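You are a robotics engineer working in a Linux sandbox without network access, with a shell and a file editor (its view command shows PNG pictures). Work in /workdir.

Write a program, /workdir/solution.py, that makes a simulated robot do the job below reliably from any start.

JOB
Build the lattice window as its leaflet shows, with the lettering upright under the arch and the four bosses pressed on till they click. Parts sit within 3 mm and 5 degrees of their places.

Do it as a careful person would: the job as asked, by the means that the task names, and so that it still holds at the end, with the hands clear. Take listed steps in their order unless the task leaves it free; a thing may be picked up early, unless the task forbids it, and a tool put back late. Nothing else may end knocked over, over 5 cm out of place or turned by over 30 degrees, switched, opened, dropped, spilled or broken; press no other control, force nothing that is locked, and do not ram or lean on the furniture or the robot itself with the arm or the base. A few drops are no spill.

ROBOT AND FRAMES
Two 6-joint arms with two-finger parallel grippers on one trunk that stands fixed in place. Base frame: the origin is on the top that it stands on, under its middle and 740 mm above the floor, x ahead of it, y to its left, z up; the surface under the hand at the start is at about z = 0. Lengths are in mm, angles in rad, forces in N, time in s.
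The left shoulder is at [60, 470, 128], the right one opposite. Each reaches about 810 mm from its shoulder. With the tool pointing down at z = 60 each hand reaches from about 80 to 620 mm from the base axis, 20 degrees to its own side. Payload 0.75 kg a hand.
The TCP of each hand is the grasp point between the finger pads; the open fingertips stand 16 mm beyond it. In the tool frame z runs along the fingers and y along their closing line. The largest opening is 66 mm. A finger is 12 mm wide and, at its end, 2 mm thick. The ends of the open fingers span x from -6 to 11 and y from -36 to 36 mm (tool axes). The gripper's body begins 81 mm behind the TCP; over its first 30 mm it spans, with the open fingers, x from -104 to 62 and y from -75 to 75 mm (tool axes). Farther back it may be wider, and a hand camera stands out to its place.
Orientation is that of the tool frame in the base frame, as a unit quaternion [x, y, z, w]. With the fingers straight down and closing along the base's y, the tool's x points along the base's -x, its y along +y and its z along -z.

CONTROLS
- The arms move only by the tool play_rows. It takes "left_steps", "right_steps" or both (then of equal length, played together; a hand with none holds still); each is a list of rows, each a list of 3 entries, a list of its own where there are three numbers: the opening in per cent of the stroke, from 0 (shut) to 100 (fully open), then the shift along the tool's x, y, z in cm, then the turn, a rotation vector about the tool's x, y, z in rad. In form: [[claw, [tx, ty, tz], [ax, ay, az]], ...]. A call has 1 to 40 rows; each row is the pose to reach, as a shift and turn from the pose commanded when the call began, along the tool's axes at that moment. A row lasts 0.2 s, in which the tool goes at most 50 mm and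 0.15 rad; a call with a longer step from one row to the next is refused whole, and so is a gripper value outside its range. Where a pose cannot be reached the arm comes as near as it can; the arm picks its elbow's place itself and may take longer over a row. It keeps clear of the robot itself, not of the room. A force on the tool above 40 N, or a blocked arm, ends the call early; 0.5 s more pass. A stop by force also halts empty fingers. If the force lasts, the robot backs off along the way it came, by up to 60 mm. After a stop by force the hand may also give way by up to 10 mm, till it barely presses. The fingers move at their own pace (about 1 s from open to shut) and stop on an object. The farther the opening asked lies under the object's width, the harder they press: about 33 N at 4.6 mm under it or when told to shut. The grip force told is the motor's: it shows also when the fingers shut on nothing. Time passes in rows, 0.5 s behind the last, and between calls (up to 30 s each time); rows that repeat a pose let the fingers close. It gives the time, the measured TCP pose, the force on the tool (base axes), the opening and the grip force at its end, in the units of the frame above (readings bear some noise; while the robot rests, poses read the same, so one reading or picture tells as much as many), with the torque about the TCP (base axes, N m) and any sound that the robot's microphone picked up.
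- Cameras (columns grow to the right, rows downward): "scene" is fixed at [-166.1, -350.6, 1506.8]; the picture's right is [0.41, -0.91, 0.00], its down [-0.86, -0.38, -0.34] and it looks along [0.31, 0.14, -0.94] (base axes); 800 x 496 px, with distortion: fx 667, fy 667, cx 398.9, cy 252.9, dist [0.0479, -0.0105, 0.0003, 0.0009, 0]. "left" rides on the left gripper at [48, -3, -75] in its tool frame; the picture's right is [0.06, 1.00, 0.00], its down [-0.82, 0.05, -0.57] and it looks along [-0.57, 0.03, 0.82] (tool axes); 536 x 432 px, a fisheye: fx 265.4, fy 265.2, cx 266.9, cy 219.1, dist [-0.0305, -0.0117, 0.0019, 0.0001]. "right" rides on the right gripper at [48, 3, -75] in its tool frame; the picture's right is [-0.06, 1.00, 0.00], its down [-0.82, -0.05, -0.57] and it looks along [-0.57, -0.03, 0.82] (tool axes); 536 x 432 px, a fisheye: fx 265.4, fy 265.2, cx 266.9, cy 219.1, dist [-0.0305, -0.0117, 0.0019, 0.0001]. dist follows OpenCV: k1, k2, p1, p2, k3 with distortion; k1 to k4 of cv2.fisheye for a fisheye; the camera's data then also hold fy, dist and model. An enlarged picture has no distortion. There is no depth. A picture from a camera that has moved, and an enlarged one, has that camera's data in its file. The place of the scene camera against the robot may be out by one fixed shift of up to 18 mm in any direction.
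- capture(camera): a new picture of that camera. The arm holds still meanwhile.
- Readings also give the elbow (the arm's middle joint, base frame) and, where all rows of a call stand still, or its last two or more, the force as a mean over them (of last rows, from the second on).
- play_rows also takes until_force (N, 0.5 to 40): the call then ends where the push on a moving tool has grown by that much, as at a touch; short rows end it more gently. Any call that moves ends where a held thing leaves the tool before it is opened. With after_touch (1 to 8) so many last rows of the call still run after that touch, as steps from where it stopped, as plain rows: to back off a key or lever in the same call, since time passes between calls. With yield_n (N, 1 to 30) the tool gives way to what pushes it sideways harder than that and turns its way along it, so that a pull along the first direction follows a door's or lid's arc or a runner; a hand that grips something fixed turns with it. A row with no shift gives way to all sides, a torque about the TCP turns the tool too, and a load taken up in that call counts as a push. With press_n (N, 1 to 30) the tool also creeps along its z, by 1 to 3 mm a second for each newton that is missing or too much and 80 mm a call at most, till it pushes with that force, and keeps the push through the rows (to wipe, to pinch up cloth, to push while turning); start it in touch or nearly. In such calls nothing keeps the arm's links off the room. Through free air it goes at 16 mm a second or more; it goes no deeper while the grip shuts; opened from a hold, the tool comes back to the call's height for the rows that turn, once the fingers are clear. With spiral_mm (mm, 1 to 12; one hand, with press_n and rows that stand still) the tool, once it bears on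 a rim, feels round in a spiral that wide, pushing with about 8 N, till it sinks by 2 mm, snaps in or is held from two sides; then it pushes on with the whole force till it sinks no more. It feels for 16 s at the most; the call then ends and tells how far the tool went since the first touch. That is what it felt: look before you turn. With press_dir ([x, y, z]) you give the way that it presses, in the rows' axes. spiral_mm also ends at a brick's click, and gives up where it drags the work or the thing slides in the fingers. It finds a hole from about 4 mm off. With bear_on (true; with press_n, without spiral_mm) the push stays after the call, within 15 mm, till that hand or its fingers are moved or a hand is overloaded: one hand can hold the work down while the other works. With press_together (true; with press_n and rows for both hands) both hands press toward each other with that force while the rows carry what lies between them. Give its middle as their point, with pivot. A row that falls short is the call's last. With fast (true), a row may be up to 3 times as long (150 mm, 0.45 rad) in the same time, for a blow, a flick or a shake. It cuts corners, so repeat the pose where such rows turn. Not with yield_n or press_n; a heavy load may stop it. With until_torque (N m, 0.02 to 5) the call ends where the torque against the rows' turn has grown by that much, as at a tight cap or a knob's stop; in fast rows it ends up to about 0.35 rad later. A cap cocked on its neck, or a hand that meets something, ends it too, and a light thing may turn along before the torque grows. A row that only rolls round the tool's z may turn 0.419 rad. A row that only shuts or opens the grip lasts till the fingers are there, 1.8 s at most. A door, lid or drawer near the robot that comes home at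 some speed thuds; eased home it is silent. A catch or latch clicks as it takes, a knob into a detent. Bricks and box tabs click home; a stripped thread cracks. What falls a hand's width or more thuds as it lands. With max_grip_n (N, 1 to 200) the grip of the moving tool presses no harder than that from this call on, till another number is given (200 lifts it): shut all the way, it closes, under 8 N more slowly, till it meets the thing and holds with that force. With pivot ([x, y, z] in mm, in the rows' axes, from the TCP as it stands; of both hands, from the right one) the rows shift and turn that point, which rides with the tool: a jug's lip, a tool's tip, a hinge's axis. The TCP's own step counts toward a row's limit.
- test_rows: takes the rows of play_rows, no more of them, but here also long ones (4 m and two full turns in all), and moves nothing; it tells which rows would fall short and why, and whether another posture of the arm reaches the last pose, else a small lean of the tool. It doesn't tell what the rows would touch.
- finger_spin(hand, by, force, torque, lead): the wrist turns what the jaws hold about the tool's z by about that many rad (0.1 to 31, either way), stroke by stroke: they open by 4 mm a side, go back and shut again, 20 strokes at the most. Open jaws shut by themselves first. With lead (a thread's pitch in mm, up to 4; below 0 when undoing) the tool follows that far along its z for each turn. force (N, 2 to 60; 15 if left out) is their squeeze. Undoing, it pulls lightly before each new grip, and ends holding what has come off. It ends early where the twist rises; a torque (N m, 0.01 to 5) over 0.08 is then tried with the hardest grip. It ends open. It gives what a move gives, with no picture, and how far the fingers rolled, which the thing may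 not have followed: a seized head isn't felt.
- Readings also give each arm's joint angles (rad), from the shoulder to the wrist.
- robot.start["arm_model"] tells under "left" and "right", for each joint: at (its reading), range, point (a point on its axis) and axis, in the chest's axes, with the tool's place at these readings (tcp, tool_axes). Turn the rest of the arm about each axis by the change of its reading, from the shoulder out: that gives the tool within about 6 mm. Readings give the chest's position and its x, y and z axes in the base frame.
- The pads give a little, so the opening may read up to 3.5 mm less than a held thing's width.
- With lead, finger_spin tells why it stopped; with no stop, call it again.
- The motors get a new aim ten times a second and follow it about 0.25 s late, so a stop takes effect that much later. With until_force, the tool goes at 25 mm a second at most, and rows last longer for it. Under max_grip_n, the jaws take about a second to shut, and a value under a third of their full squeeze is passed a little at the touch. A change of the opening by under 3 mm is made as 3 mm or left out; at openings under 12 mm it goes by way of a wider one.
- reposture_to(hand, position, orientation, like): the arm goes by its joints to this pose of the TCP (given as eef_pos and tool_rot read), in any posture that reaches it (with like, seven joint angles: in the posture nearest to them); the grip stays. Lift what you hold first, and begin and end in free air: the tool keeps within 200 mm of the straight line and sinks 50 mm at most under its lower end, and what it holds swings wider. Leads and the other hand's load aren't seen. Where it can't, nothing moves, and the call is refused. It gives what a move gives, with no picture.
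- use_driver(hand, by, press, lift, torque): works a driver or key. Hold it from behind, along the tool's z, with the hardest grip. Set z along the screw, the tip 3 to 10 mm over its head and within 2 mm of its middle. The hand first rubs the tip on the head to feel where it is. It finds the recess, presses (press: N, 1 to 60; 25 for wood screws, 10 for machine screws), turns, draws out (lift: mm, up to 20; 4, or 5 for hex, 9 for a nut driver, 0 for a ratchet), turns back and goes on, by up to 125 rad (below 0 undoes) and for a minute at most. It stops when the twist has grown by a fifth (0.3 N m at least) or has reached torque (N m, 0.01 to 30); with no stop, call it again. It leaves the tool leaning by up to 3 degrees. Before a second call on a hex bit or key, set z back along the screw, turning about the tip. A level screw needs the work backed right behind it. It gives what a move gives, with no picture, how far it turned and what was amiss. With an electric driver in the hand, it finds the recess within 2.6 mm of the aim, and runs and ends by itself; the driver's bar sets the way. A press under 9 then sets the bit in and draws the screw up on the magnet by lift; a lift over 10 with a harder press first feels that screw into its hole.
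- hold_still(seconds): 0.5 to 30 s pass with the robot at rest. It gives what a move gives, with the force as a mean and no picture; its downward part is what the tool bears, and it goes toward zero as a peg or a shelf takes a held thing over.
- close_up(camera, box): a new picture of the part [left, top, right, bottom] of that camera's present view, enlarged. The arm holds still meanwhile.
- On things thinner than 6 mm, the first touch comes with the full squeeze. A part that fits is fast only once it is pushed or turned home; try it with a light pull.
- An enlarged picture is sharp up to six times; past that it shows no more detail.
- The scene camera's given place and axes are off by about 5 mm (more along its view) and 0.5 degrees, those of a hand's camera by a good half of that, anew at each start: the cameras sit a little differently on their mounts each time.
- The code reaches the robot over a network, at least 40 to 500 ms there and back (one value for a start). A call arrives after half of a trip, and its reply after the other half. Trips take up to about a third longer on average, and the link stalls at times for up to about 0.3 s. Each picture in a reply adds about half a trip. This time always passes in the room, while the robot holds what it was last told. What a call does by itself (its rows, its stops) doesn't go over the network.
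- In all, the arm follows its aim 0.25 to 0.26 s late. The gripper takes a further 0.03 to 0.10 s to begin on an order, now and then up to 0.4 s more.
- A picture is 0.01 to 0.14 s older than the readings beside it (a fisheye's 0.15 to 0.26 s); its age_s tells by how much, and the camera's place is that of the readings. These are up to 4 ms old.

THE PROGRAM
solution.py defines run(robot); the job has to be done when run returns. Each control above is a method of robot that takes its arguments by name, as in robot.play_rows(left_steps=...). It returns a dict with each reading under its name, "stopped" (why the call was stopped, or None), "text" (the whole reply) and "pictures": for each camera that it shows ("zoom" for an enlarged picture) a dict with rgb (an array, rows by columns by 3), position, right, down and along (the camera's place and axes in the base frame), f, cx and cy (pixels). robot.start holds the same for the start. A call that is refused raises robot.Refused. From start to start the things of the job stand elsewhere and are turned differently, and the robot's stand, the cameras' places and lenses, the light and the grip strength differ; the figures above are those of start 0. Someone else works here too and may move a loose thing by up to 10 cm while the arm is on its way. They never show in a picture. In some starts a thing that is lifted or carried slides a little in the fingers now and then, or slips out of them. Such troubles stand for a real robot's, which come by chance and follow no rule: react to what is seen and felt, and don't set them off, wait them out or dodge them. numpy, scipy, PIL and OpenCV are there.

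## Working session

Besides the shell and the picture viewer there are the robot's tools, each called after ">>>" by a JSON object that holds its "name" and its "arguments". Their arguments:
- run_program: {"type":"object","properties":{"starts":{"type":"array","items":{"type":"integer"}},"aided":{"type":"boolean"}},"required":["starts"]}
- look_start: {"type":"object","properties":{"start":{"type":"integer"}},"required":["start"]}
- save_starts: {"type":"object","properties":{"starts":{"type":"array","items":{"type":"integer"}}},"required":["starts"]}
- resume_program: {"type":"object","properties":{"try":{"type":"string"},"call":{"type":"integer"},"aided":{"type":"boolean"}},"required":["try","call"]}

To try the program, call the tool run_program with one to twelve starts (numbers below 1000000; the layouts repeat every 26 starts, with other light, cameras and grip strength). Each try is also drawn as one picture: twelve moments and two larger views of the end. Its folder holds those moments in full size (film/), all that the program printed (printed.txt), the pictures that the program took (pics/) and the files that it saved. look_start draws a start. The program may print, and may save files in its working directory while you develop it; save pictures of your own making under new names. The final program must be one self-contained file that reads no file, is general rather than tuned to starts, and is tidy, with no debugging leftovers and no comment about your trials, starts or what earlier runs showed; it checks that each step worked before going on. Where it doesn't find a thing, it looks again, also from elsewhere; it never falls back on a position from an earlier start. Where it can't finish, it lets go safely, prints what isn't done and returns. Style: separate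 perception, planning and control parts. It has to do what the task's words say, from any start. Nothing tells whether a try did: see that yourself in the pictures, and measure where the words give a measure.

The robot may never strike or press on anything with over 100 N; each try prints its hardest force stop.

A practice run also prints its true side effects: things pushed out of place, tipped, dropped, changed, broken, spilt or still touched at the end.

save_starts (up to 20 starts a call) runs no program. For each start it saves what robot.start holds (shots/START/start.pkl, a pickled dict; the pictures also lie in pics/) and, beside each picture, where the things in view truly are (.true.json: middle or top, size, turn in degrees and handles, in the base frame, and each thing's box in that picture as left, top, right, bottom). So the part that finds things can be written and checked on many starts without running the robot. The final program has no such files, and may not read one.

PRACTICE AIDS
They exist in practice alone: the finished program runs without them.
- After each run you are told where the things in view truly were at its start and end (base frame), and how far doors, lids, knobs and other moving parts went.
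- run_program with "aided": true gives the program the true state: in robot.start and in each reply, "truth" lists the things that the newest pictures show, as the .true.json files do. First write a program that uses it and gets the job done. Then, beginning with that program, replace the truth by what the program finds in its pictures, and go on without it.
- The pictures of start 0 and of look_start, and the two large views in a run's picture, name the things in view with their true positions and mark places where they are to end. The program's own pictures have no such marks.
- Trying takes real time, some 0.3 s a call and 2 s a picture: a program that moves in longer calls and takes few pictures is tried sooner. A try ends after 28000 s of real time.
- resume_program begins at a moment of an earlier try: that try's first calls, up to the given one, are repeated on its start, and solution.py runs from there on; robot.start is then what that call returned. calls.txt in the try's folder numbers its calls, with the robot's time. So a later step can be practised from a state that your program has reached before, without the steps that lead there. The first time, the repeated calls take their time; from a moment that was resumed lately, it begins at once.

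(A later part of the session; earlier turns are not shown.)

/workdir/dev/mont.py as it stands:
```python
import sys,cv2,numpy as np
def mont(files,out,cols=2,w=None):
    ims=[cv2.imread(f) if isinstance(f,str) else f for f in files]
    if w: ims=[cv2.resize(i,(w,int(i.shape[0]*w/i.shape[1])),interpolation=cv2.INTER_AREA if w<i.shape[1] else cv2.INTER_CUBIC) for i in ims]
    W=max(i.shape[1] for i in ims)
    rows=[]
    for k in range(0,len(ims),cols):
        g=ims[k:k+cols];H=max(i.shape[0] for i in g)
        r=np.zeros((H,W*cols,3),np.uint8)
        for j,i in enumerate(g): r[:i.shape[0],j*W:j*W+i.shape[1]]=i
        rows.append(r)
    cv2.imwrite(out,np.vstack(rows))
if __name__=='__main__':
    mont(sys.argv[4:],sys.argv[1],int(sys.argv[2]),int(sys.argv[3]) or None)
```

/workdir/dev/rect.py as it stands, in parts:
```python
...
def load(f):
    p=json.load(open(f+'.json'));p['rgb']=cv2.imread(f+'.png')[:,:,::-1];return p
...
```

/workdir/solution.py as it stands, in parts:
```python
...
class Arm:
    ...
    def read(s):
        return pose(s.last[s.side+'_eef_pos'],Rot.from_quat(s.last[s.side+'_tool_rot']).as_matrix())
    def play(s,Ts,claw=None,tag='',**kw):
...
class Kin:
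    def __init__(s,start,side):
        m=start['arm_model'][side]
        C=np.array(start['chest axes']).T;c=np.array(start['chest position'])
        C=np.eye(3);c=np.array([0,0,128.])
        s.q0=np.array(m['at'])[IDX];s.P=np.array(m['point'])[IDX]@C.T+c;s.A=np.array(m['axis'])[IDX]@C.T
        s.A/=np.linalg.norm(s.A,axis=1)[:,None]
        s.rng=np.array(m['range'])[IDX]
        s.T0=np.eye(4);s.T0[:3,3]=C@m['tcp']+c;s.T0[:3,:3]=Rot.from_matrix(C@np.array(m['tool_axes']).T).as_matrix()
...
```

View /workdir/dev/a.jpg

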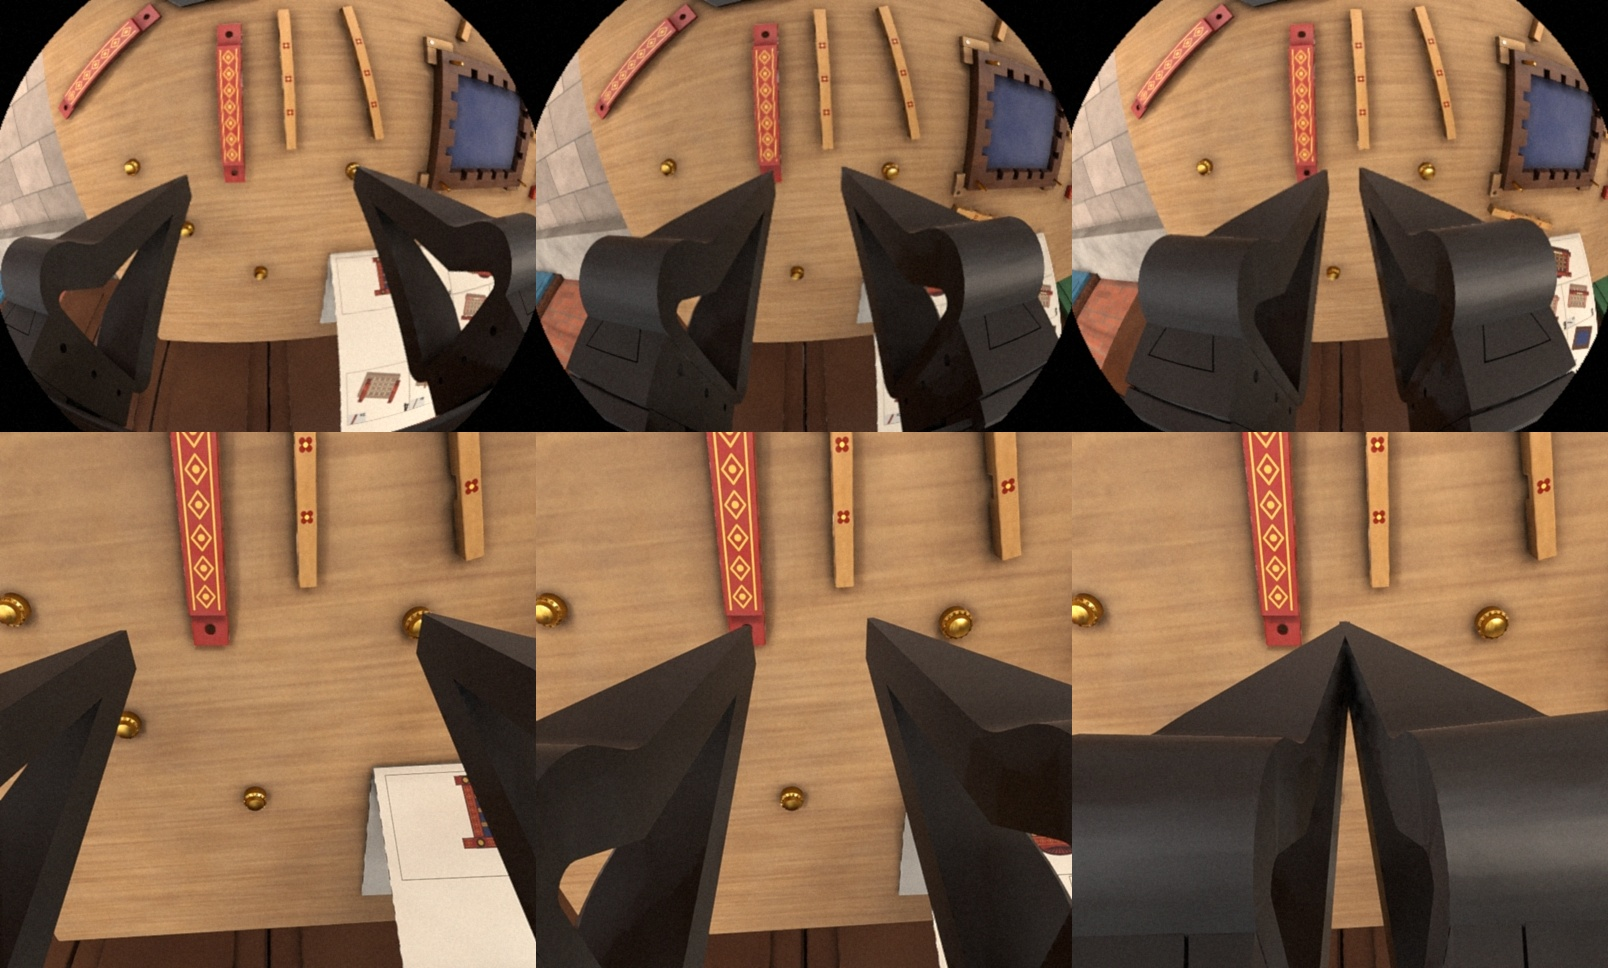

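```bash
cd /workdir
mkdir -p src && cat > src/a_base.py <<'E'
"""Builds the lattice window: three long bars, four flowered bars, two jambs, sill, lintel, four bosses.

The arms are soft and their readings are millimetres off, while the joints of the kit leave under
a millimetre of play. So every part is steered by the hand camera, which measures the held part
and the frame in the same picture.

Parts of this file: geometry, the kit, perception, planning, control, the job.
Lengths are in mm, angles in rad; a pose is a 4 x 4 matrix.
"""
import itertools

import cv2
import numpy as np
from scipy import ndimage
from scipy.spatial.transform import Rotation

# ======================================================================================
# Geometry
# ======================================================================================

SIDES = ("left", "right")
UP = np.array([0.0, 0.0, 1.0])


def rot(vector):
    return cv2.Rodrigues(np.array(vector, float))[0]


def rotvec(matrix):
    return Rotation.from_matrix(matrix).as_rotvec()


def pose(place=(0, 0, 0), axes=None):
    T = np.eye(4)
    T[:3, 3] = place
    if axes is not None:
        T[:3, :3] = axes
    return T


def flat(x, y, z=0.0, yaw=0.0):
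    return pose((x, y, z), rot((0, 0, yaw)))


def inv(T):
    return pose(-T[:3, :3].T @ T[:3, 3], T[:3, :3].T)


def apply(T, points):
    return np.asarray(points) @ T[:3, :3].T + T[:3, 3]


def shifted(T, by):
    return pose(T[:3, 3] + by, T[:3, :3])


def motion(twist):
    """The pose made of a shift (first three) and a rotation vector (last three)."""
    return pose(twist[:3], rot(twist[3:]))


def twist_of(T):
    return np.r_[T[:3, 3], rotvec(T[:3, :3])]


def yaw_of(T):
    return np.arctan2(T[1, 0], T[0, 0])


def wrap(angle, period=2 * np.pi):
    return (angle + period / 2) % period - period / 2


def norm(vectors):
    return np.linalg.norm(vectors, axis=-1)


def unit(vectors):
    return vectors / np.maximum(norm(vectors), 1e-9)[..., None]


def angle_between(a, b):
    return np.arccos(np.clip(unit(a) @ unit(b), -1, 1))


E
cat > src/b_kit.py <<'E'
# ======================================================================================
# The kit: shapes of the parts (origin in the middle of the underside, x along the part)
# ======================================================================================

G = dict(pitch=38.2, gap=13.4, fx=117, fy=98, ox=87.8, oy=68.7, sx=101.7, sy=82.6, top=22, floor=6, pane=4,
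         px=103.2, py=84.1, pr=3, long=101, short=82, bw=6, h=16, notch=8, ngap=13.4, rw=13, jamb=97, jmid=70.4,
         hole=4.25, sill=132, lintel=148, ly=8.5, lw=.65, jline=66, jd=18.9, dl=8.5, dw=6.6, dot=2.2, labx=42, laby=9,
         sl0=46.2, sl1=86.2, ld=19.15, lline=86.2, archx=55, archy=24, archz=14, br=11, bh=9, lpitch=38.2, fpitch=38.2,
         jh=84.1, sh=103.2)

PINE, RED, WALNUT = (205, 155, 95), (160, 50, 50), (110, 72, 62)
BLUE, GOLD, BRASS = (65, 72, 125), (240, 190, 110), (130, 80, 20)
PAPER, TABLE, DARK = (235, 230, 200), (170, 125, 85), (45, 22, 18)


class Shape:
    """A solid made of boxes, with sample points on every edge that a picture can show."""

    SPACING = 2.0

    def __init__(self, boxes, colour):
        self.boxes = np.array(boxes, float).reshape(-1, 3, 2)
        self.colours = np.tile(np.array(colour, float), (len(self.boxes), 1))
        self.points, self.tangents, self.steps = np.zeros((3, 0, 3))
        self.posts = []
        self.low, self.high = self.boxes[:, :, 0].min(0), self.boxes[:, :, 1].max(0)

    def add_line(self, a, b, step=(np.nan,) * 3, margin=1.0):
        """step is the colour on the line's left, seen from above, less that on its right."""
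        a, b = np.array(a, float), np.array(b, float)
        length = norm(b - a)
        count = max(1, int(round((length - 2 * margin) / self.SPACING)))
        along = margin + (np.arange(count) + 0.5) * (length - 2 * margin) / count
        self.points = np.vstack([self.points, a + along[:, None] * unit(b - a)])
        self.tangents = np.vstack([self.tangents, np.tile(unit(b - a), (count, 1))])
        self.steps = np.vstack([self.steps, np.tile(step, (count, 1))])

    def add_ring(self, centre, radii, step=(np.nan,) * 3, count=12, arc=2 * np.pi):
        turn = (np.arange(count) + 0.5) * arc / count
        scale = np.r_[np.broadcast_to(radii, 2), 0]
        self.points = np.vstack([self.points, centre + scale * np.c_[np.cos(turn), np.sin(turn), turn]])
        self.tangents = np.vstack([self.tangents, unit(scale * np.c_[-np.sin(turn), np.cos(turn), turn])])
        self.steps = np.vstack([self.steps, np.tile(step, (count, 1))])

    def add_patch(self, corners, z, step):
        for a, b in zip(corners, corners[1:] + corners[:1]):
            self.add_line((*a, z), (*b, z), step)

    def add_box(self, box, colour):
        """A box that hides what is behind it, but has no edges of its own."""
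        self.boxes = np.vstack([self.boxes, np.reshape(box, (1, 3, 2))])
        self.colours = np.vstack([self.colours, colour])
        self.low, self.high = self.boxes[:, :, 0].min(0), self.boxes[:, :, 1].max(0)

    def add_box_edges(self):
        """Samples the outer edges of the union of the boxes."""
        cuts = [np.unique(self.boxes[:, k].round(4)) for k in range(3)]
        cells = np.stack(np.meshgrid(*[(c[1:] + c[:-1]) / 2 for c in cuts], indexing="ij"), -1)[..., None, :]
        full = np.pad(((cells > self.boxes[:, :, 0]) & (cells < self.boxes[:, :, 1])).all(-1).any(-1), 1)
        for axis in range(3):
            order = [axis, (axis + 1) % 3, (axis + 2) % 3]
            grid = full.transpose(order).astype(int)
            edge = grid[:, :-1, :-1] + grid[:, 1:, :-1] + grid[:, :-1, 1:] + grid[:, 1:, 1:] == 1
            for j, k in np.argwhere(edge.any(0)):
                for ends in np.flatnonzero(np.diff(edge[:, j, k])).reshape(-1, 2):
                    line = np.zeros((2, 3))
                    line[:, order] = [(cuts[axis][i], cuts[order[1]][j], cuts[order[2]][k]) for i in ends]
                    self.add_line(*line)
        return self

    def edges(self, eye):
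        """Points, tangents and colour steps, with the outlines of round posts as seen from eye."""
        points, tangents, steps = [self.points], [self.tangents], [self.steps]
        for x, y, radius, foot, top in self.posts:
            bearing = np.arctan2(eye[1] - y, eye[0] - x)
            spread = np.arccos(min(1.0, radius / max(np.hypot(eye[0] - x, eye[1] - y), 1e-6)))
            z = np.arange(foot + 1, top, 1.5)
            for turn in (bearing - spread, bearing + spread):
                points.append((x + radius * np.cos(turn), y + radius * np.sin(turn), 0) + z[:, None] * UP)
                tangents.append(np.tile(UP, (len(z), 1)))
                steps.append(np.full((len(z), 3), np.nan))
        return np.vstack(points), np.vstack(tangents), np.vstack(steps)


def spans(half, centres, gap):
    """What is left of [-half, half] when gaps are cut at the centres."""
    ends = [-half] + [c + s * gap / 2 for c in centres for s in (-1, 1)] + [half]
    return list(zip(ends[::2], ends[1::2]))


def make(kind, g):
    g = type('G', (), g)
    paint = np.subtract(GOLD, RED)
    def band(s, x0, x1, xs):
        for y in (-g.ly, g.ly):
            s.add_line((x0, y - g.lw, g.h), (x1, y - g.lw, g.h), paint)
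            s.add_line((x1, y + g.lw, g.h), (x0, y + g.lw, g.h), paint)
        for x in xs:
            s.add_patch([(x + g.dl, 0), (x, g.dw), (x - g.dl, 0), (x, -g.dw)], g.h, paint)
            s.add_ring((x, 0, g.h), g.dot, paint, 8)
    if kind == 'frame':
        cols, rows = (np.arange(4) - 1.5) * g.pitch, (np.arange(3) - 1) * g.pitch
        b = []
        for s in (-1, 1):
            b += [(*sorted((s * g.sx, s * g.fx)), -g.fy, g.fy, 0, g.top), (-g.fx, g.fx, *sorted((s * g.sy, s * g.fy)), 0, g.top)]
            b += [(*sorted((s * g.ox, s * g.fx)), -g.fy, g.fy, 0, g.floor), (-g.fx, g.fx, *sorted((s * g.oy, s * g.fy)), 0, g.floor)]
            b += [(*sorted((s * g.ox, s * g.fx)), *sp, 0, g.top) for sp in spans(g.fy, rows, g.gap)]
            b += [(*sp, *sorted((s * g.oy, s * g.fy)), 0, g.top) for sp in spans(g.fx, cols, g.gap)]
        s = Shape(b, WALNUT).add_box_edges()
        keep = s.points[:, 2] > 15
        s.points, s.tangents, s.steps = s.points[keep], s.tangents[keep], s.steps[keep]
        s.add_box((-g.ox, g.ox, -g.oy, g.oy, 0, g.pane), BLUE)
        s.add_patch([(g.ox, g.oy), (-g.ox, g.oy), (-g.ox, -g.oy), (g.ox, -g.oy)], g.pane, (-30, 5, 60))
        for x in (-g.px, g.px):
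            for y in (-g.py, g.py):
                s.posts.append((x, y, g.pr, g.top, 43))
                s.add_box((x - 2, x + 2, y - 2, y + 2, 0, 47), BRASS)
    if kind == 'long':
        s = Shape([(-g.long, g.long, -g.bw, g.bw, 0, g.notch)] + [(*sp, -g.bw, g.bw, 0, g.h) for sp in spans(g.long, (np.arange(4) - 1.5) * g.lpitch, g.ngap)], PINE).add_box_edges()
    if kind == 'flowered':
        rows = (np.arange(3) - 1) * g.fpitch
        s = Shape([(-g.short, g.short, -g.bw, g.bw, g.notch, g.h)] + [(*sp, -g.bw, g.bw, 0, g.h) for sp in spans(g.short, rows, g.ngap)], PINE).add_box_edges()
        for x in rows:
            for k in range(3):
                s.add_ring((x, 0, g.h), g.dot * 2, np.subtract(RED, PINE), 4)
    if kind == 'jamb':
        s = Shape([(-g.jamb, g.jamb, -g.rw, g.rw, 0, g.notch), (-g.jmid, g.jmid, -g.rw, g.rw, 0, g.h)], RED).add_box_edges()
        band(s, -g.jline, g.jline, (np.arange(7) - 3) * g.jd)
        for x in (-g.jh, g.jh):
            s.add_ring((x, 0, g.notch), g.hole, np.subtract(DARK, RED), 16)
    if kind in ('sill', 'lintel'):
        half = getattr(g, kind)
        s = Shape([(-half, half, -g.rw, g.rw, g.notch, g.h)] + [(*sp, -g.rw, g.rw, 0, g.h) for sp in spans(half, (-g.sh, g.sh), 14 + g.ngap)], RED).add_box_edges()
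        for x in (-g.sh, g.sh):
            s.add_ring((x, 0, g.h), g.hole, np.subtract(DARK, RED), 16)
        if kind == 'sill':
            s.add_patch([(g.labx, g.laby), (-g.labx, g.laby), (-g.labx, -g.laby), (g.labx, -g.laby)], g.h, np.subtract(PAPER, RED))
            band(s, g.sl0, g.sl1, (g.sl0 + 10, g.sl1 - 10)); band(s, -g.sl1, -g.sl0, (-g.sl0 - 10, -g.sl1 + 10))
        else:
            keep = (s.points[:, 1] < 12) | (abs(s.points[:, 0]) > 56)
            s.points, s.tangents, s.steps = s.points[keep], s.tangents[keep], s.steps[keep]
            band(s, -g.lline, g.lline, (np.arange(9) - 4) * g.ld)
            for x in (-g.sl1 - 47, g.sl1 + 47):
                band(s, x - 10, x + 10, [x])
            s.add_ring((0, g.rw, g.archz), (g.archx, g.archy), np.subtract(RED, TABLE), 40, np.pi)
            s.add_box((-38, 38, 13, 30, 0, g.archz), RED)
    return s


E
cat > src/c_vision.py <<'E'
# ======================================================================================
# Perception
# ======================================================================================


class Picture:
    """An image with its lens model and the pose of its camera."""

    def __init__(self, data):
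        self.rgb = np.ascontiguousarray(data["rgb"], np.float32)
        self.smooth = cv2.GaussianBlur(self.rgb, (0, 0), 0.6)
        self.size = np.array(self.rgb.shape[1::-1])
        self.focal = np.array([data["f"], data.get("fy") or data["f"]], float)
        self.centre = np.array([data["cx"], data["cy"]], float)
        self.model = data.get("model")
        self.dist = data.get("dist")
        axes = np.array([data["right"], data["down"], data["along"]], float).T
        self.pose = pose(data["position"], Rotation.from_matrix(axes).as_matrix())
        self.usable = np.zeros(self.rgb.shape[:2], np.uint8)
        self.usable[3:-3, 3:-3] = 1
        if self.model == "fisheye":
            rows, columns = np.indices(self.usable.shape)
            self.usable[np.hypot(columns - self.centre[0], rows - self.centre[1]) > 0.49 * self.size[0]] = 0

    def project(self, points):
        """Pixels of points that are given in the camera's frame."""
        xy, z = points[..., :2], points[..., 2]
        if self.model == "fisheye":
            radius = np.maximum(norm(xy), 1e-9)
            angle = np.arctan2(radius, z)
            square = np.minimum(angle, 1.4) ** 2
            k = self.dist
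            scale = angle * (1 + square * (k[0] + square * (k[1] + square * (k[2] + square * k[3])))) / radius
        else:
            scale = 1 / np.maximum(z, 1e-3)
            if self.model:
                square = np.minimum(norm(xy) * scale, 1.5) ** 2
                scale = scale * (1 + square * (self.dist[0] + square * self.dist[1]))
        return xy * scale[..., None] * self.focal + self.centre

    def pixels(self, points):
        """Pixels of points that are given in the base frame."""
        return self.project(apply(inv(self.pose), points))

    def shows(self, pixels):
        column, row = np.moveaxis(np.clip(np.rint(pixels), 0, self.size - 1).astype(int), -1, 0)
        return self.usable[row, column] > 0

    def sample(self, pixels, image=None):
        image = self.smooth if image is None else image
        return cv2.remap(image, pixels.astype(np.float32), None, cv2.INTER_LINEAR, borderMode=cv2.BORDER_REPLICATE)


def cast(eye, targets, bodies):
    """Follows rays from eye through targets to the first of the (shape, pose) bodies.

    Gives the share of the way to the target at which each ray ends, and the colour to be expected there.
    """
    reach = np.full(len(targets), np.inf)
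    colour = np.tile(np.array(TABLE, float), (len(targets), 1))
    for shape, T in bodies:
        start = apply(inv(T), eye)
        way = (targets - eye) @ T[:3, :3]
        slope = 1 / np.where(abs(way) < 1e-9, 1e-9, way)
        a, b = (shape.low - start) * slope, (shape.high - start) * slope
        rays = np.flatnonzero(np.minimum(a, b).max(1) < np.maximum(a, b).min(1))
        if not len(rays):
            continue
        a, b = ((shape.boxes[:, :, k] - start) * slope[rays, None] for k in (0, 1))
        entries = np.minimum(a, b)
        entry = entries.max(2)
        entry[(entry > np.maximum(a, b).min(2)) | (entry < 0)] = np.inf
        box, each = entry.argmin(1), np.arange(len(rays))
        nearer = entry[each, box] < reach[rays]
        light = 0.55 + 0.45 * abs(T[2, entries[each, box].argmax(1)])
        reach[rays[nearer]] = entry[each, box][nearer]
        colour[rays[nearer]] = (shape.colours[box] * light[:, None])[nearer]
    return reach, colour


class EdgeProbe:
    """How strong an edge the picture shows along short lines across a body's visible edges."""

    STEP = 0.5

    def __init__(self, picture, shape, T, others, reach):
        self.picture, self.reach = picture, reach
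        eye = picture.pose[:3, 3]
        points, tangents, steps = shape.edges(apply(inv(T), eye))
        self.index = np.flatnonzero(picture.shows(picture.pixels(apply(T, points))))
        bodies = [(shape, T)] + list(others)
        spots = apply(T, points[self.index])
        self.index = self.index[(1 - cast(eye, spots, bodies)[0]) * norm(spots - eye) < 0.6]
        self.points = points[self.index]
        self.count = len(self.index)
        if not self.count:
            return
        spots, tangents, steps = apply(T, self.points), tangents[self.index] @ T[:3, :3].T, steps[self.index]
        self.origin = picture.pixels(spots)
        along = unit(picture.pixels(spots + 0.1 * tangents) - self.origin)
        self.across = np.c_[along[:, 1], -along[:, 0]]

        pixel = unit(np.cross(tangents, spots - eye)) * norm(spots - eye)[:, None] / picture.focal[0]
        beside = (spots + np.array([0.3, -0.3, 2.5, -2.5])[:, None, None] * pixel).reshape(-1, 3)
        left, right, far_left, far_right = cast(eye, beside, bodies)[1].reshape(4, -1, 3)
        steps = np.where(np.isnan(steps), left - right, steps)
        crowded = norm(left - far_left) + norm(right - far_right) > 5
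        self.weight = np.where(crowded, 0.15, 1.0)

        self.offsets = np.arange(-reach - self.STEP, reach + 1.5 * self.STEP, self.STEP)
        lines = self.origin[:, None] + self.offsets[:, None] * self.across[:, None]
        colours = sum(picture.sample(lines + k * along[:, None]) for k in (-1, 0, 1)) / 3
        slope = (colours[:, 2:] - colours[:, :-2]) / (2 * self.STEP)
        self.offsets = self.offsets[1:-1]
        agreement = (unit(slope) * unit(steps)[:, None]).sum(-1)
        self.strength = norm(slope) * np.where(norm(steps)[:, None] > 45, np.clip(3 * agreement + 0.3, 0, 1), 1)
        self.strength *= picture.shows(lines[:, 1:-1])
        faint = 2.0 + 0.02 * norm(colours).mean(1, keepdims=True)
        inner = self.strength[:, 1:-1]
        self.rows, columns = np.nonzero((inner > self.strength[:, :-2]) & (inner >= self.strength[:, 2:])
                                        & (inner > 0.5 * faint))
        before, peak, after = (self.strength[self.rows, columns + k] for k in range(3))
        self.peaks = self.offsets[columns + 1] + self.STEP * (before - after) / (2 * (before - 2 * peak + after))
        self.merit = peak ** 2 / (peak ** 2 + (1.5 * faint[self.rows, 0]) ** 2)

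    def travel(self, T):
        """How far each edge point lies across its line when the body has the pose T."""
        return ((self.picture.pixels(apply(T, self.points)) - self.origin) * self.across).sum(1)

    def jacobian(self, T):
        here = self.travel(T)
        sizes = np.array([0.05] * 3 + [5e-4] * 3)
        return np.array([(self.travel(T @ motion(step)) - here) for step in np.diag(sizes)]).T / sizes

    def support(self, blur):
        """For each line and each offset along it, the merit of an edge within about blur pixels."""
        table = np.zeros((self.count, len(self.offsets)), np.float32)
        if len(self.rows):
            bumps = self.merit[:, None] * np.exp(-0.5 * ((self.offsets - self.peaks[:, None]) / blur) ** 2)
            first = np.flatnonzero(np.diff(self.rows, prepend=-1))
            table[self.rows[first]] = np.maximum.reduceat(bumps, first)
        table[:, [0, -1]] = 0
        return table * np.sqrt(self.weight)[:, None]

    def match(self, travel, blur):
        """For each line, the way from travel to the edge nearby, and how far to trust that."""
        miss = self.peaks - travel[self.rows]
        pull = self.merit * np.exp(-0.5 * (miss / blur) ** 2)
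        total = np.bincount(self.rows, pull ** 2, self.count) + 1e-9
        return np.bincount(self.rows, pull ** 2 * miss, self.count) / total, np.minimum(np.sqrt(total), 1)


class Fit:
    """A body's pose, the share of its edges that were found, and what the edges tell of the pose."""

    def __init__(self, T, score=0.0, count=0, information=None):
        self.pose, self.score, self.count = T, score, count
        self.information = np.zeros((6, 6)) if information is None else information


TRIALS = np.random.default_rng(0).standard_normal((1500, 12))


def fit_pose(pictures, shape, guess, spread, others=(), reaches=(10, 5, 4)):
    """Moves a shape onto its edges in the pictures.

    The columns of spread are the twists, in the shape's own axes, by which guess may be off.
    """
    spread = np.diag(spread) if np.ndim(spread) == 1 else spread
    size = spread.shape[1]
    state, fit = np.zeros(size), Fit(guess)
    for reach in reaches:
        T = guess @ motion(spread @ state)
        probes = [p for p in (EdgeProbe(picture, shape, T, others, reach) for picture in pictures) if p.count]
        if sum(p.count for p in probes) < 8:
            return Fit(guess)
        slopes = np.vstack([p.jacobian(T) for p in probes])
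        J = slopes @ spread
        weight = np.concatenate([p.weight for p in probes])
        splits = np.cumsum([p.count for p in probes])[:-1]
        change = np.zeros(size)
        if reach > 6:
            change = search_edges(probes, J, state, reach)
        for blur in (2.5, 2.0, 1.5, 1.2, 1.0, 1.0) if reach > 4 else (1.2, 1.0, 0.8, 0.8):
            matches = [p.match(part, blur) for p, part in zip(probes, np.split(J @ change, splits))]
            miss, trust = np.concatenate(matches, axis=1)
            weighted = J.T * trust * weight / blur ** 2
            change += np.linalg.solve(weighted @ J + np.eye(size), weighted @ miss - state - change)
        state = state + change
        fit = Fit(guess @ motion(spread @ state), trust @ weight / weight.sum(), weight.sum(),
                  slopes.T * trust * weight @ slopes)
    return fit


def search_edges(probes, J, state, reach):
    """Tries many changes of a pose at once, in ever smaller clouds, for the one that meets most edges."""
    change = np.zeros(J.shape[1])
    lines = np.arange(0, len(J), 1 + len(J) // 400)
    for scale, blur in ((1.0, reach / 4), (0.4, reach / 7), (0.15, 1.2)):
        table = np.vstack([p.support(blur) for p in probes])
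        trials = np.vstack([change, change + scale * TRIALS[:, :len(change)]])
        columns = np.rint((trials @ J[lines].T + reach) / EdgeProbe.STEP).astype(int)
        merit = table[lines, np.clip(columns, 0, table.shape[1] - 1)].mean(1)
        change = trials[np.argmax(merit - 0.003 * ((trials + state) ** 2).sum(1))]
    return change


E
cat > dev/load.py <<'E'
import sys,glob,pickle,time,json
sys.path.insert(0,'/workdir/dev')
from mont import mont
for f in sorted(glob.glob('/workdir/src/*.py')): exec(compile(open(f).read(),f,'exec'))
np.set_printoptions(precision=2,suppress=True,linewidth=220)
def draw(pic,items,scale=2,others=()):
    im=cv2.resize(np.clip(pic.rgb*(0.6+0.4*pic.usable[...,None]),0,255).astype(np.uint8)[:,:,::-1],None,fx=scale,fy=scale,interpolation=cv2.INTER_CUBIC)
    for i,(sh,T) in enumerate(items):
        p=EdgeProbe(pic,sh,T,list(others)+[b for j,b in enumerate(items) if j!=i],4)
        if not p.count:continue
        m,t=p.match(np.zeros(p.count),1.)
        for o,tt,w in zip(p.origin,t,p.weight):
            c=(0,255,0) if tt>.45 else (255,0,255)
            if w<1:c=(255,255,0)
            x,y=np.rint((o+.5)*scale-.5).astype(int);im[y:y+2,x:x+2]=c
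    return im
E
cat > dev/g1.py <<'E'
from load import *
F=make('frame',G);print(len(F.points))
out=[];ims=[]
for s,c in((0,(320,-100)),(4,(320,0)),(7,(320,0))):
    L=pickle.load(open(f'runs/008_start{s}/log.pkl','rb'))
    T=flat(*c,0,-np.pi/2);corr={'left':np.eye(4),'right':np.eye(4)}
    for i,e in enumerate(L):
        if e['kind']!='pic' or e['tag'] not in('cal','geo','small'):continue
        p=Picture(e['pic']);given=p.pose.copy()
        dark=(p.smooth.max(2)<75)&(np.ptp(p.smooth,axis=2)<16)
        p.usable[cv2.dilate(cv2.morphologyEx(dark.astype(np.uint8),cv2.MORPH_OPEN,np.ones((9,9))),np.ones((13,13)))>0]=0
        p.pose=given@corr[e['side']]
        t=time.time()
        f=fit_pose([p],F,T,[10,10,8,.03,.03,.05],reaches=(40,20,10,5,4))
        if f.score<.45:
            p0=p.pose
            for k in range(8):
                f2=fit_pose([p],F,T@motion(TRIALS[k,:6]*[10,10,8,.03,.03,.05]),[10,10,8,.03,.03,.05],reaches=(40,20,10,5,4))
                if f2.score>f.score:f=f2
        p.pose=T@inv(f.pose)@p.pose
        if f.score>.4:corr[e['side']]=inv(given)@p.pose
        out.append(dict(s=s,i=i,pose=p.pose,given=given,score=f.score,usable=np.packbits(p.usable)))
        if s==0 and e['side']=='right' and e['tag']!='geo':
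            D=twist_of(inv(e['read'])@p.pose@inv(given)@e['read'])
            print(e['tag'],round(f.score,2),int(f.count),D*[1,1,1,1e3,1e3,1e3],e['q'],round(time.time()-t,2))
        if s==0 and e['side']=='right' and len(ims)<4:ims.append(draw(p,[(F,T)],1.5))
pickle.dump(out,open('dev/g1.pkl','wb'));mont(ims,'dev/a.jpg',2)
print(np.histogram([o['score'] for o in out],np.arange(0,1,.1))[0])
E
python3 dev/g1.py
```

```text
1282
cal 0.58 975 [-2.8  -6.32  0.71  8.52 14.06 42.2 ] [1.014, 0.26, 0.0, 1.325, -0.002, 1.56, 1.016] 0.35
cal 0.55 909 [-2.24 -4.32 -1.1  11.68 13.25 43.76] [0.853, 0.225, 0.0, 1.607, 0.241, 1.511, 1.0] 0.34
cal 0.49 902 [ 0.15 -4.43  2.81  6.6  10.99 45.31] [0.862, 0.024, 0.0, 1.812, -0.003, 1.326, 0.644] 0.27
cal 0.48 949 [  6.14  -1.21   2.36 -12.68   3.48  43.14] [0.962, 0.122, 0.0, 1.676, -0.007, 1.347, -0.929] 0.3
cal 0.51 857 [ 6.92 -2.59  2.09 -6.52  5.78 42.28] [1.049, 0.124, 0.0, 1.621, 0.031, 1.368, -0.583] 0.34
cal 0.63 718 [  5.95  -2.12  -0.21 -15.78  10.07  44.34] [0.836, 0.091, 0.0, 1.92, 0.038, 1.178, -0.74] 0.22
cal 0.51 1013 [-4.93 -4.37  0.65 18.28 14.6  45.15] [0.96, 0.346, 0.0, 1.326, -0.003, 1.475, 1.262] 0.32
cal 0.53 778 [  7.1   -1.43   0.32 -20.45   9.06  43.5 ] [0.981, 0.017, 0.0, 2.011, -0.079, 1.189, -0.84] 0.24
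cal 0.51 926 [ 1.9  -5.51  1.76 -5.33 15.33 42.76] [0.784, -0.038, 0.0, 1.852, -0.007, 1.356, 0.199] 0.35
cal 0.53 856 [ 0.01 -5.11  2.94  4.59 10.18 44.94] [0.89, -0.058, 0.0, 1.836, -0.007, 1.393, 0.618] 0.27
cal 0.52 691 [ 0.16 -4.23 -1.7   8.26 20.06 44.88] [0.815, 0.707, 0.0, 0.925, 0.145, 1.817, 0.473] 0.24
cal 0.6 913 [  5.65  -1.41   1.97 -13.62   3.71  43.84] [0.745, 0.021, 0.0, 1.719, -0.003, 1.422, -0.785] 0.28
cal 0.46 589 [ 6.09 -1.88 -0.22 -3.17  7.41 48.93] [0.92, 0.457, 0.0, 1.328, -0.005, 1.365, -0.454] 0.19
cal 0.48 966 [ 3.34 -4.02  0.35  1.65 19.5  46.53] [1.007, 0.747, 0.0, 0.789, -0.093, 1.955, -0.195] 0.29
cal 0.52 874 [ 3.55 -6.45  1.21 -3.51 14.85 41.55] [1.025, 0.133, 0.0, 1.716, -0.01, 1.318, 0.079] 0.29
cal 0.46 645 [  1.82  -5.01   0.31  10.62 -22.2   48.15] [0.803, 0.339, 0.0, 1.557, -0.003, 1.253, 1.075] 0.21
cal 0.39 706 [  4.14  -2.12   0.79 -14.66  11.47  47.49] [0.792, 0.335, 0.0, 1.513, -0.002, 1.328, -0.632] 2.06
cal 0.56 758 [ 4.76 -6.13  2.6  -4.13 13.96 42.84] [1.11, 0.086, 0.0, 1.759, -0.194, 1.307, -0.023] 0.23
cal 0.53 654 [-1.48 -3.96  1.15 17.54 -1.93 46.95] [0.869, 0.098, 0.0, 1.834, -0.009, 1.199, 1.183] 0.22
cal 0.55 887 [ -3.43   3.14   0.57  11.74 -22.2   42.65] [1.087, 0.443, 0.0, 1.164, -0.033, 1.587, 2.655] 0.29
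cal 0.43 428 [ -2.06   1.42   0.19  17.26 -18.46  44.86] [0.852, 0.002, 0.0, 1.89, -0.005, 1.269, 2.426] 1.31
cal 0.51 606 [ -0.13   2.83   4.38  31.61 -32.55  44.09] [0.803, 0.091, 0.0, 1.621, -0.11, 1.328, 2.396] 0.2
cal 0.61 794 [ -3.89   4.11  -0.21  15.71 -19.63  45.18] [1.122, 0.192, 0.0, 1.51, 0.084, 1.257, 2.67] 0.29
small 0.5 755 [ 3.63 -4.81 -0.13  0.48 16.07 45.36] [0.956, 0.38, 0.0, 1.518, -0.003, 1.257, -0.042] 0.23
small 0.51 663 [ 3.62 -4.83 -0.18  1.36 18.1  45.71] [0.967, 0.384, 0.0, 1.511, -0.003, 1.257, -0.031] 0.22
small 0.51 733 [ 3.41 -4.78 -0.36  0.8  16.78 45.75] [0.967, 0.398, 0.0, 1.508, -0.003, 1.248, -0.031] 0.22
small 0.5 705 [ 3.61 -4.49 -0.03  1.58 16.22 45.55] [0.953, 0.398, 0.0, 1.508, -0.003, 1.258, -0.044] 0.21
small 0.5 755 [ 3.39 -4.65 -0.33  1.71 16.7  45.76] [0.963, 0.405, 0.0, 1.492, -0.003, 1.257, -0.035] 0.23
small 0.47 803 [ 3.58 -4.9   0.06 -1.27 14.8  44.15] [0.951, 0.407, 0.0, 1.471, -0.003, 1.269, -0.045] 0.23
small 0.51 658 [ 3.99 -4.78 -0.02  1.07 14.41 44.24] [0.951, 0.407, 0.0, 1.471, -0.003, 1.269, -0.047] 0.26
small 0.51 674 [ 3.34 -4.33 -0.31  0.42 17.64 46.78] [0.937, 0.403, 0.0, 1.496, -0.003, 1.269, -0.061] 0.27
small 0.5 707 [ 3.56 -4.89 -0.15  1.25 16.32 45.43] [0.953, 0.396, 0.0, 1.499, -0.003, 1.271, -0.047] 0.26
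small 0.5 687 [ 3.53 -4.7  -0.17  0.29 18.2  46.39] [0.951, 0.396, 0.0, 1.499, -0.003, 1.26, -0.047] 0.27
[  2   0   0   1  29 142  79   9   2]
```

View /workdir/dev/a.jpg

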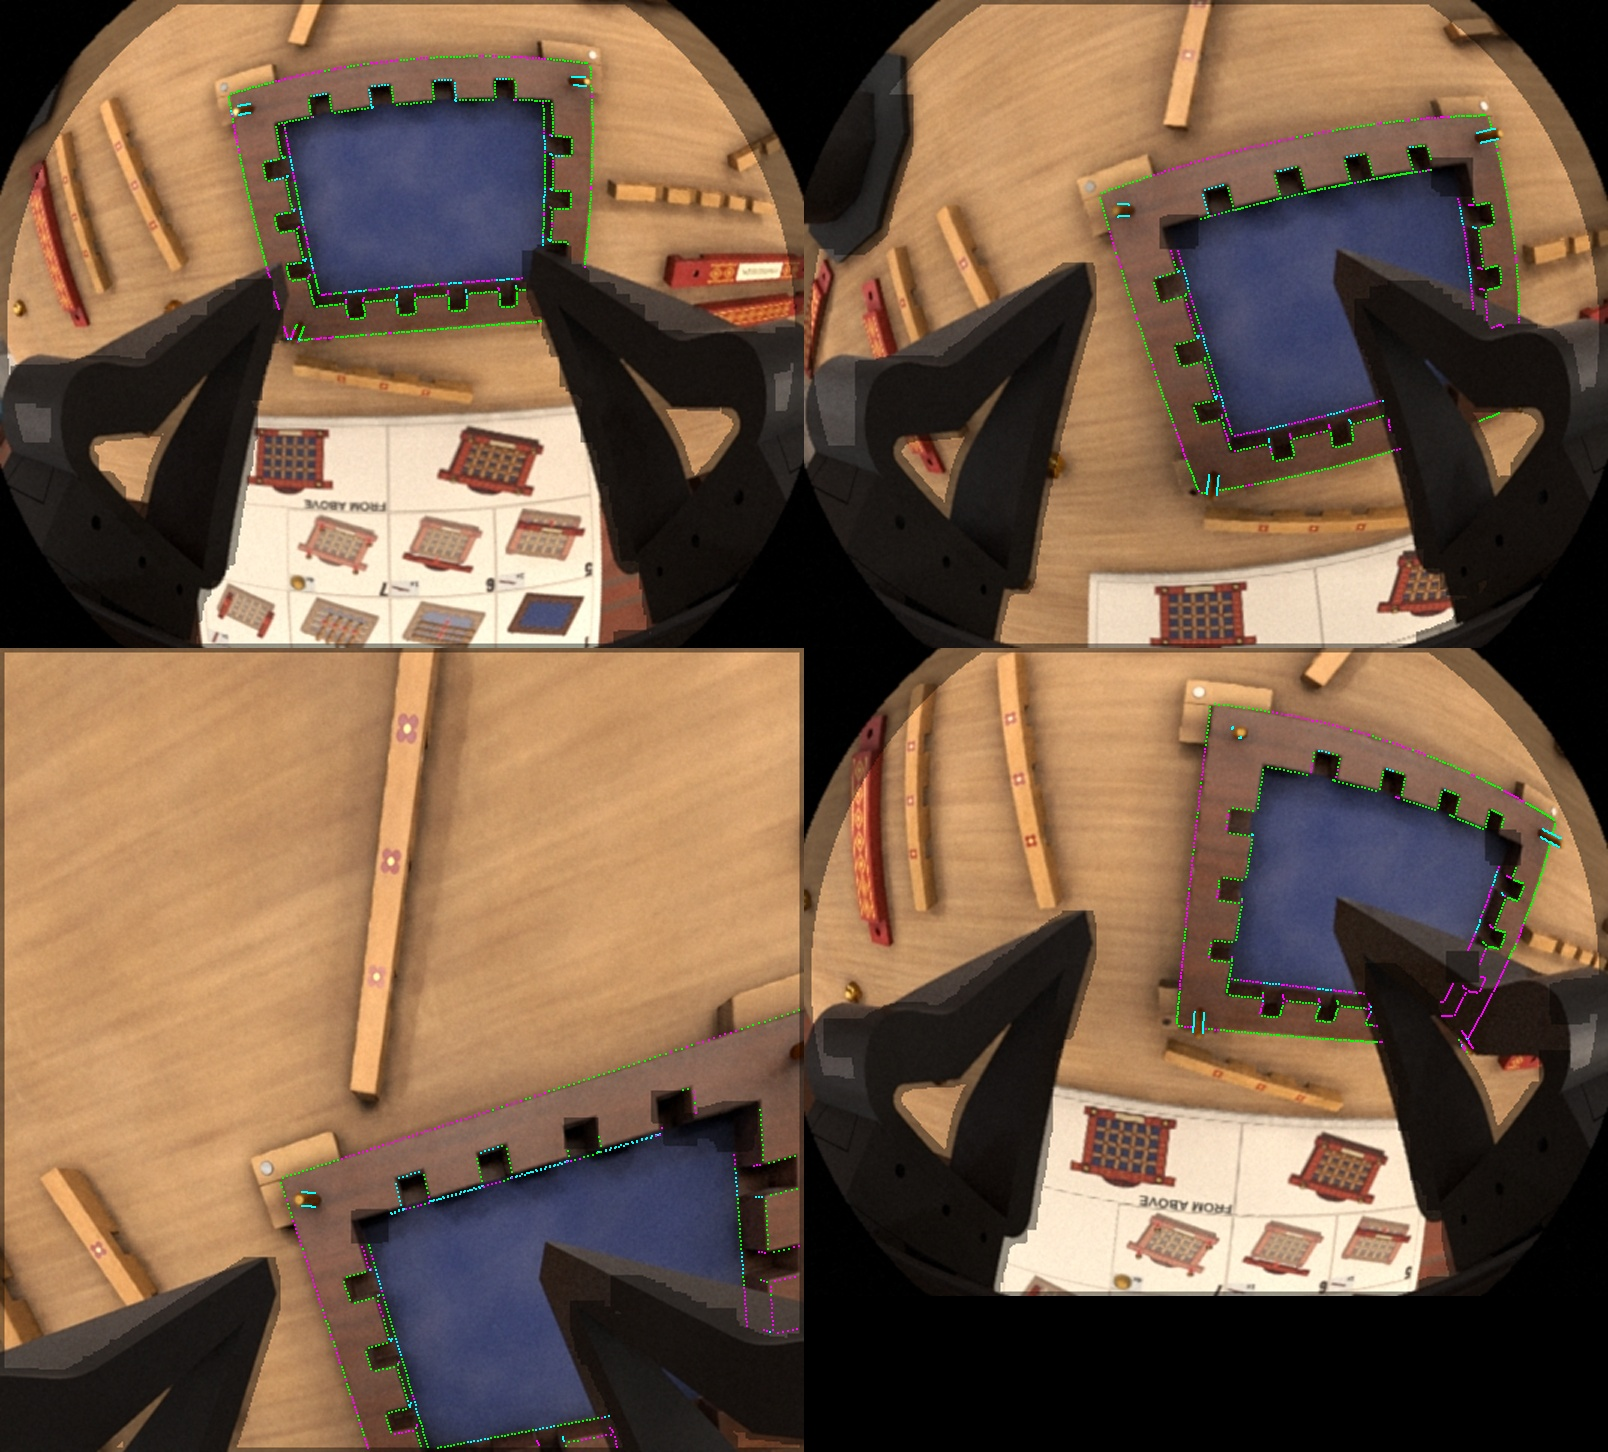

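```bash
cd /workdir && cat > dev/geo.py <<'E'
from load import *
def refine(kind,items,names,G,iters=4,intr=False,blurs=(2.,1.5,1.2,1.,1.,1.)):
    """items: list of [picture,T,others]"""
    for it in range(iters):
        S=make(kind,G);D=[]
        for n in names:
            for h in (.004,-.004):
                S2=make(kind,{**G,n:G[n]+h})
                if len(S2.points)==len(S.points):break
            D.append((S2,h))
        m=len(names)+(4 if intr else 0);H=np.eye(m)*1.;b=np.zeros(m);sc=[]
        for item in items:
            p,T,oth=item
            f=fit_pose([p],S,T,item.spread if hasattr(item,'spread') else [1,1,1,.005,.005,.005],oth,reaches=(5,));T=item[1]=f.pose;sc.append(f.score)
            pr=EdgeProbe(p,S,T,oth,8)
            if not pr.count:continue
            eye=apply(inv(T),p.pose[:3,3])
            A=[((p.pixels(apply(T,S2.edges(eye)[0][pr.index]))-pr.origin)*pr.across).sum(1)/h for S2,h in D]
            if intr:
                fe=p.model=='fisheye';A+=[pr.across[:,0]*fe,pr.across[:,1]*fe,pr.across[:,0]*(not fe),pr.across[:,1]*(not fe)]
            A=np.array(A).T;J=pr.jacobian(T)
            r,t=pr.match(np.zeros(pr.count),blurs[it]*(p.focal[0]/265)**.5 if p.focal[0]<1500 else blurs[it]);w=t*pr.weight
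            JJ=np.linalg.inv(J.T*w@J+np.diag([1,1,1,4e4,4e4,4e4]));AJ=A.T*w@J
            H+=A.T*w@A-AJ@JJ@AJ.T;b+=A.T@(w*r)-AJ@JJ@(J.T@(w*r))
        d=np.linalg.solve(H,b)*1.2
        for n,x in zip(names,d):G[n]+=x
        if intr:
            for p,_,_ in items:p.centre+=d[-4:-2] if p.model else d[-2:]
        print(it,round(np.mean(sc),3),d[-4:] if intr else '')
    print({n:round(float(G[n]),2) for n in names})
if __name__=='__main__':
    out=pickle.load(open('dev/g1.pkl','rb'))
    for tag in ('cal','geo'):
        items=[]
        for s,c in((0,(320,-100)),(4,(320,0)),(7,(320,0))):
            L=pickle.load(open(f'runs/008_start{s}/log.pkl','rb'))
            for o in [o for o in out if o['s']==s and o['score']>.45 and L[o['i']]['tag']==tag][::2 if tag=='cal' else 1]:
                p=Picture(L[o['i']]['pic']);p.pose=o['pose'];p.usable=np.unpackbits(o['usable']).reshape(p.usable.shape);p.rgb=None
                items.append([p,flat(*c,0,-np.pi/2),[]])
        print(tag,len(items))
        g=dict(G);g['fx']=116.71;g['fy']=97.71
        refine('frame',items,['gap','fx','fy','ox','oy','sx','sy','pane','px','py','pr'],g,6,True)
E
python3 dev/geo.py
python3 - <<'E'
import pickle,sys
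sys.path.insert(0,'dev')
from mont import mont
L=pickle.load(open(f'runs/008_start4/log.pkl','rb'))
P=[e for e in L if e['kind']=='pic' and e['tag'] not in('cal','geo','small','finger')]
mont([e['pic']['rgb'][:,:,::-1] for e in P[4::5]],'dev/a.jpg',3)
E
```

```text
cal 68
0 0.655 [ 0.14 -0.39  0.    0.  ]
1 0.756 [ 0.13 -0.04  0.    0.  ]
2 0.761 [0.11 0.03 0.   0.  ]
3 0.761 [0.09 0.04 0.   0.  ]
4 0.761 [0.08 0.03 0.   0.  ]
5 0.761 [0.07 0.02 0.   0.  ]
{'gap': 13.3, 'fx': 117.54, 'fy': 98.66, 'ox': 89.4, 'oy': 70.34, 'sx': 102.33, 'sy': 83.26, 'pane': 6.36, 'px': 103.48, 'py': 84.29, 'pr': 2.72}
geo 59
0 0.631 [ 0.    0.    0.03 -0.23]
1 0.703 [0.   0.   0.04 0.06]
2 0.735 [0.   0.   0.03 0.1 ]
3 0.743 [ 0.    0.   -0.    0.02]
4 0.748 [ 0.    0.    0.01 -0.08]
5 0.751 [ 0.    0.    0.03 -0.12]
{'gap': 13.51, 'fx': 117.46, 'fy': 98.52, 'ox': 89.48, 'oy': 70.43, 'sx': 102.5, 'sy': 83.33, 'pane': 6.13, 'px': 103.62, 'py': 84.5, 'pr': 2.88}
```

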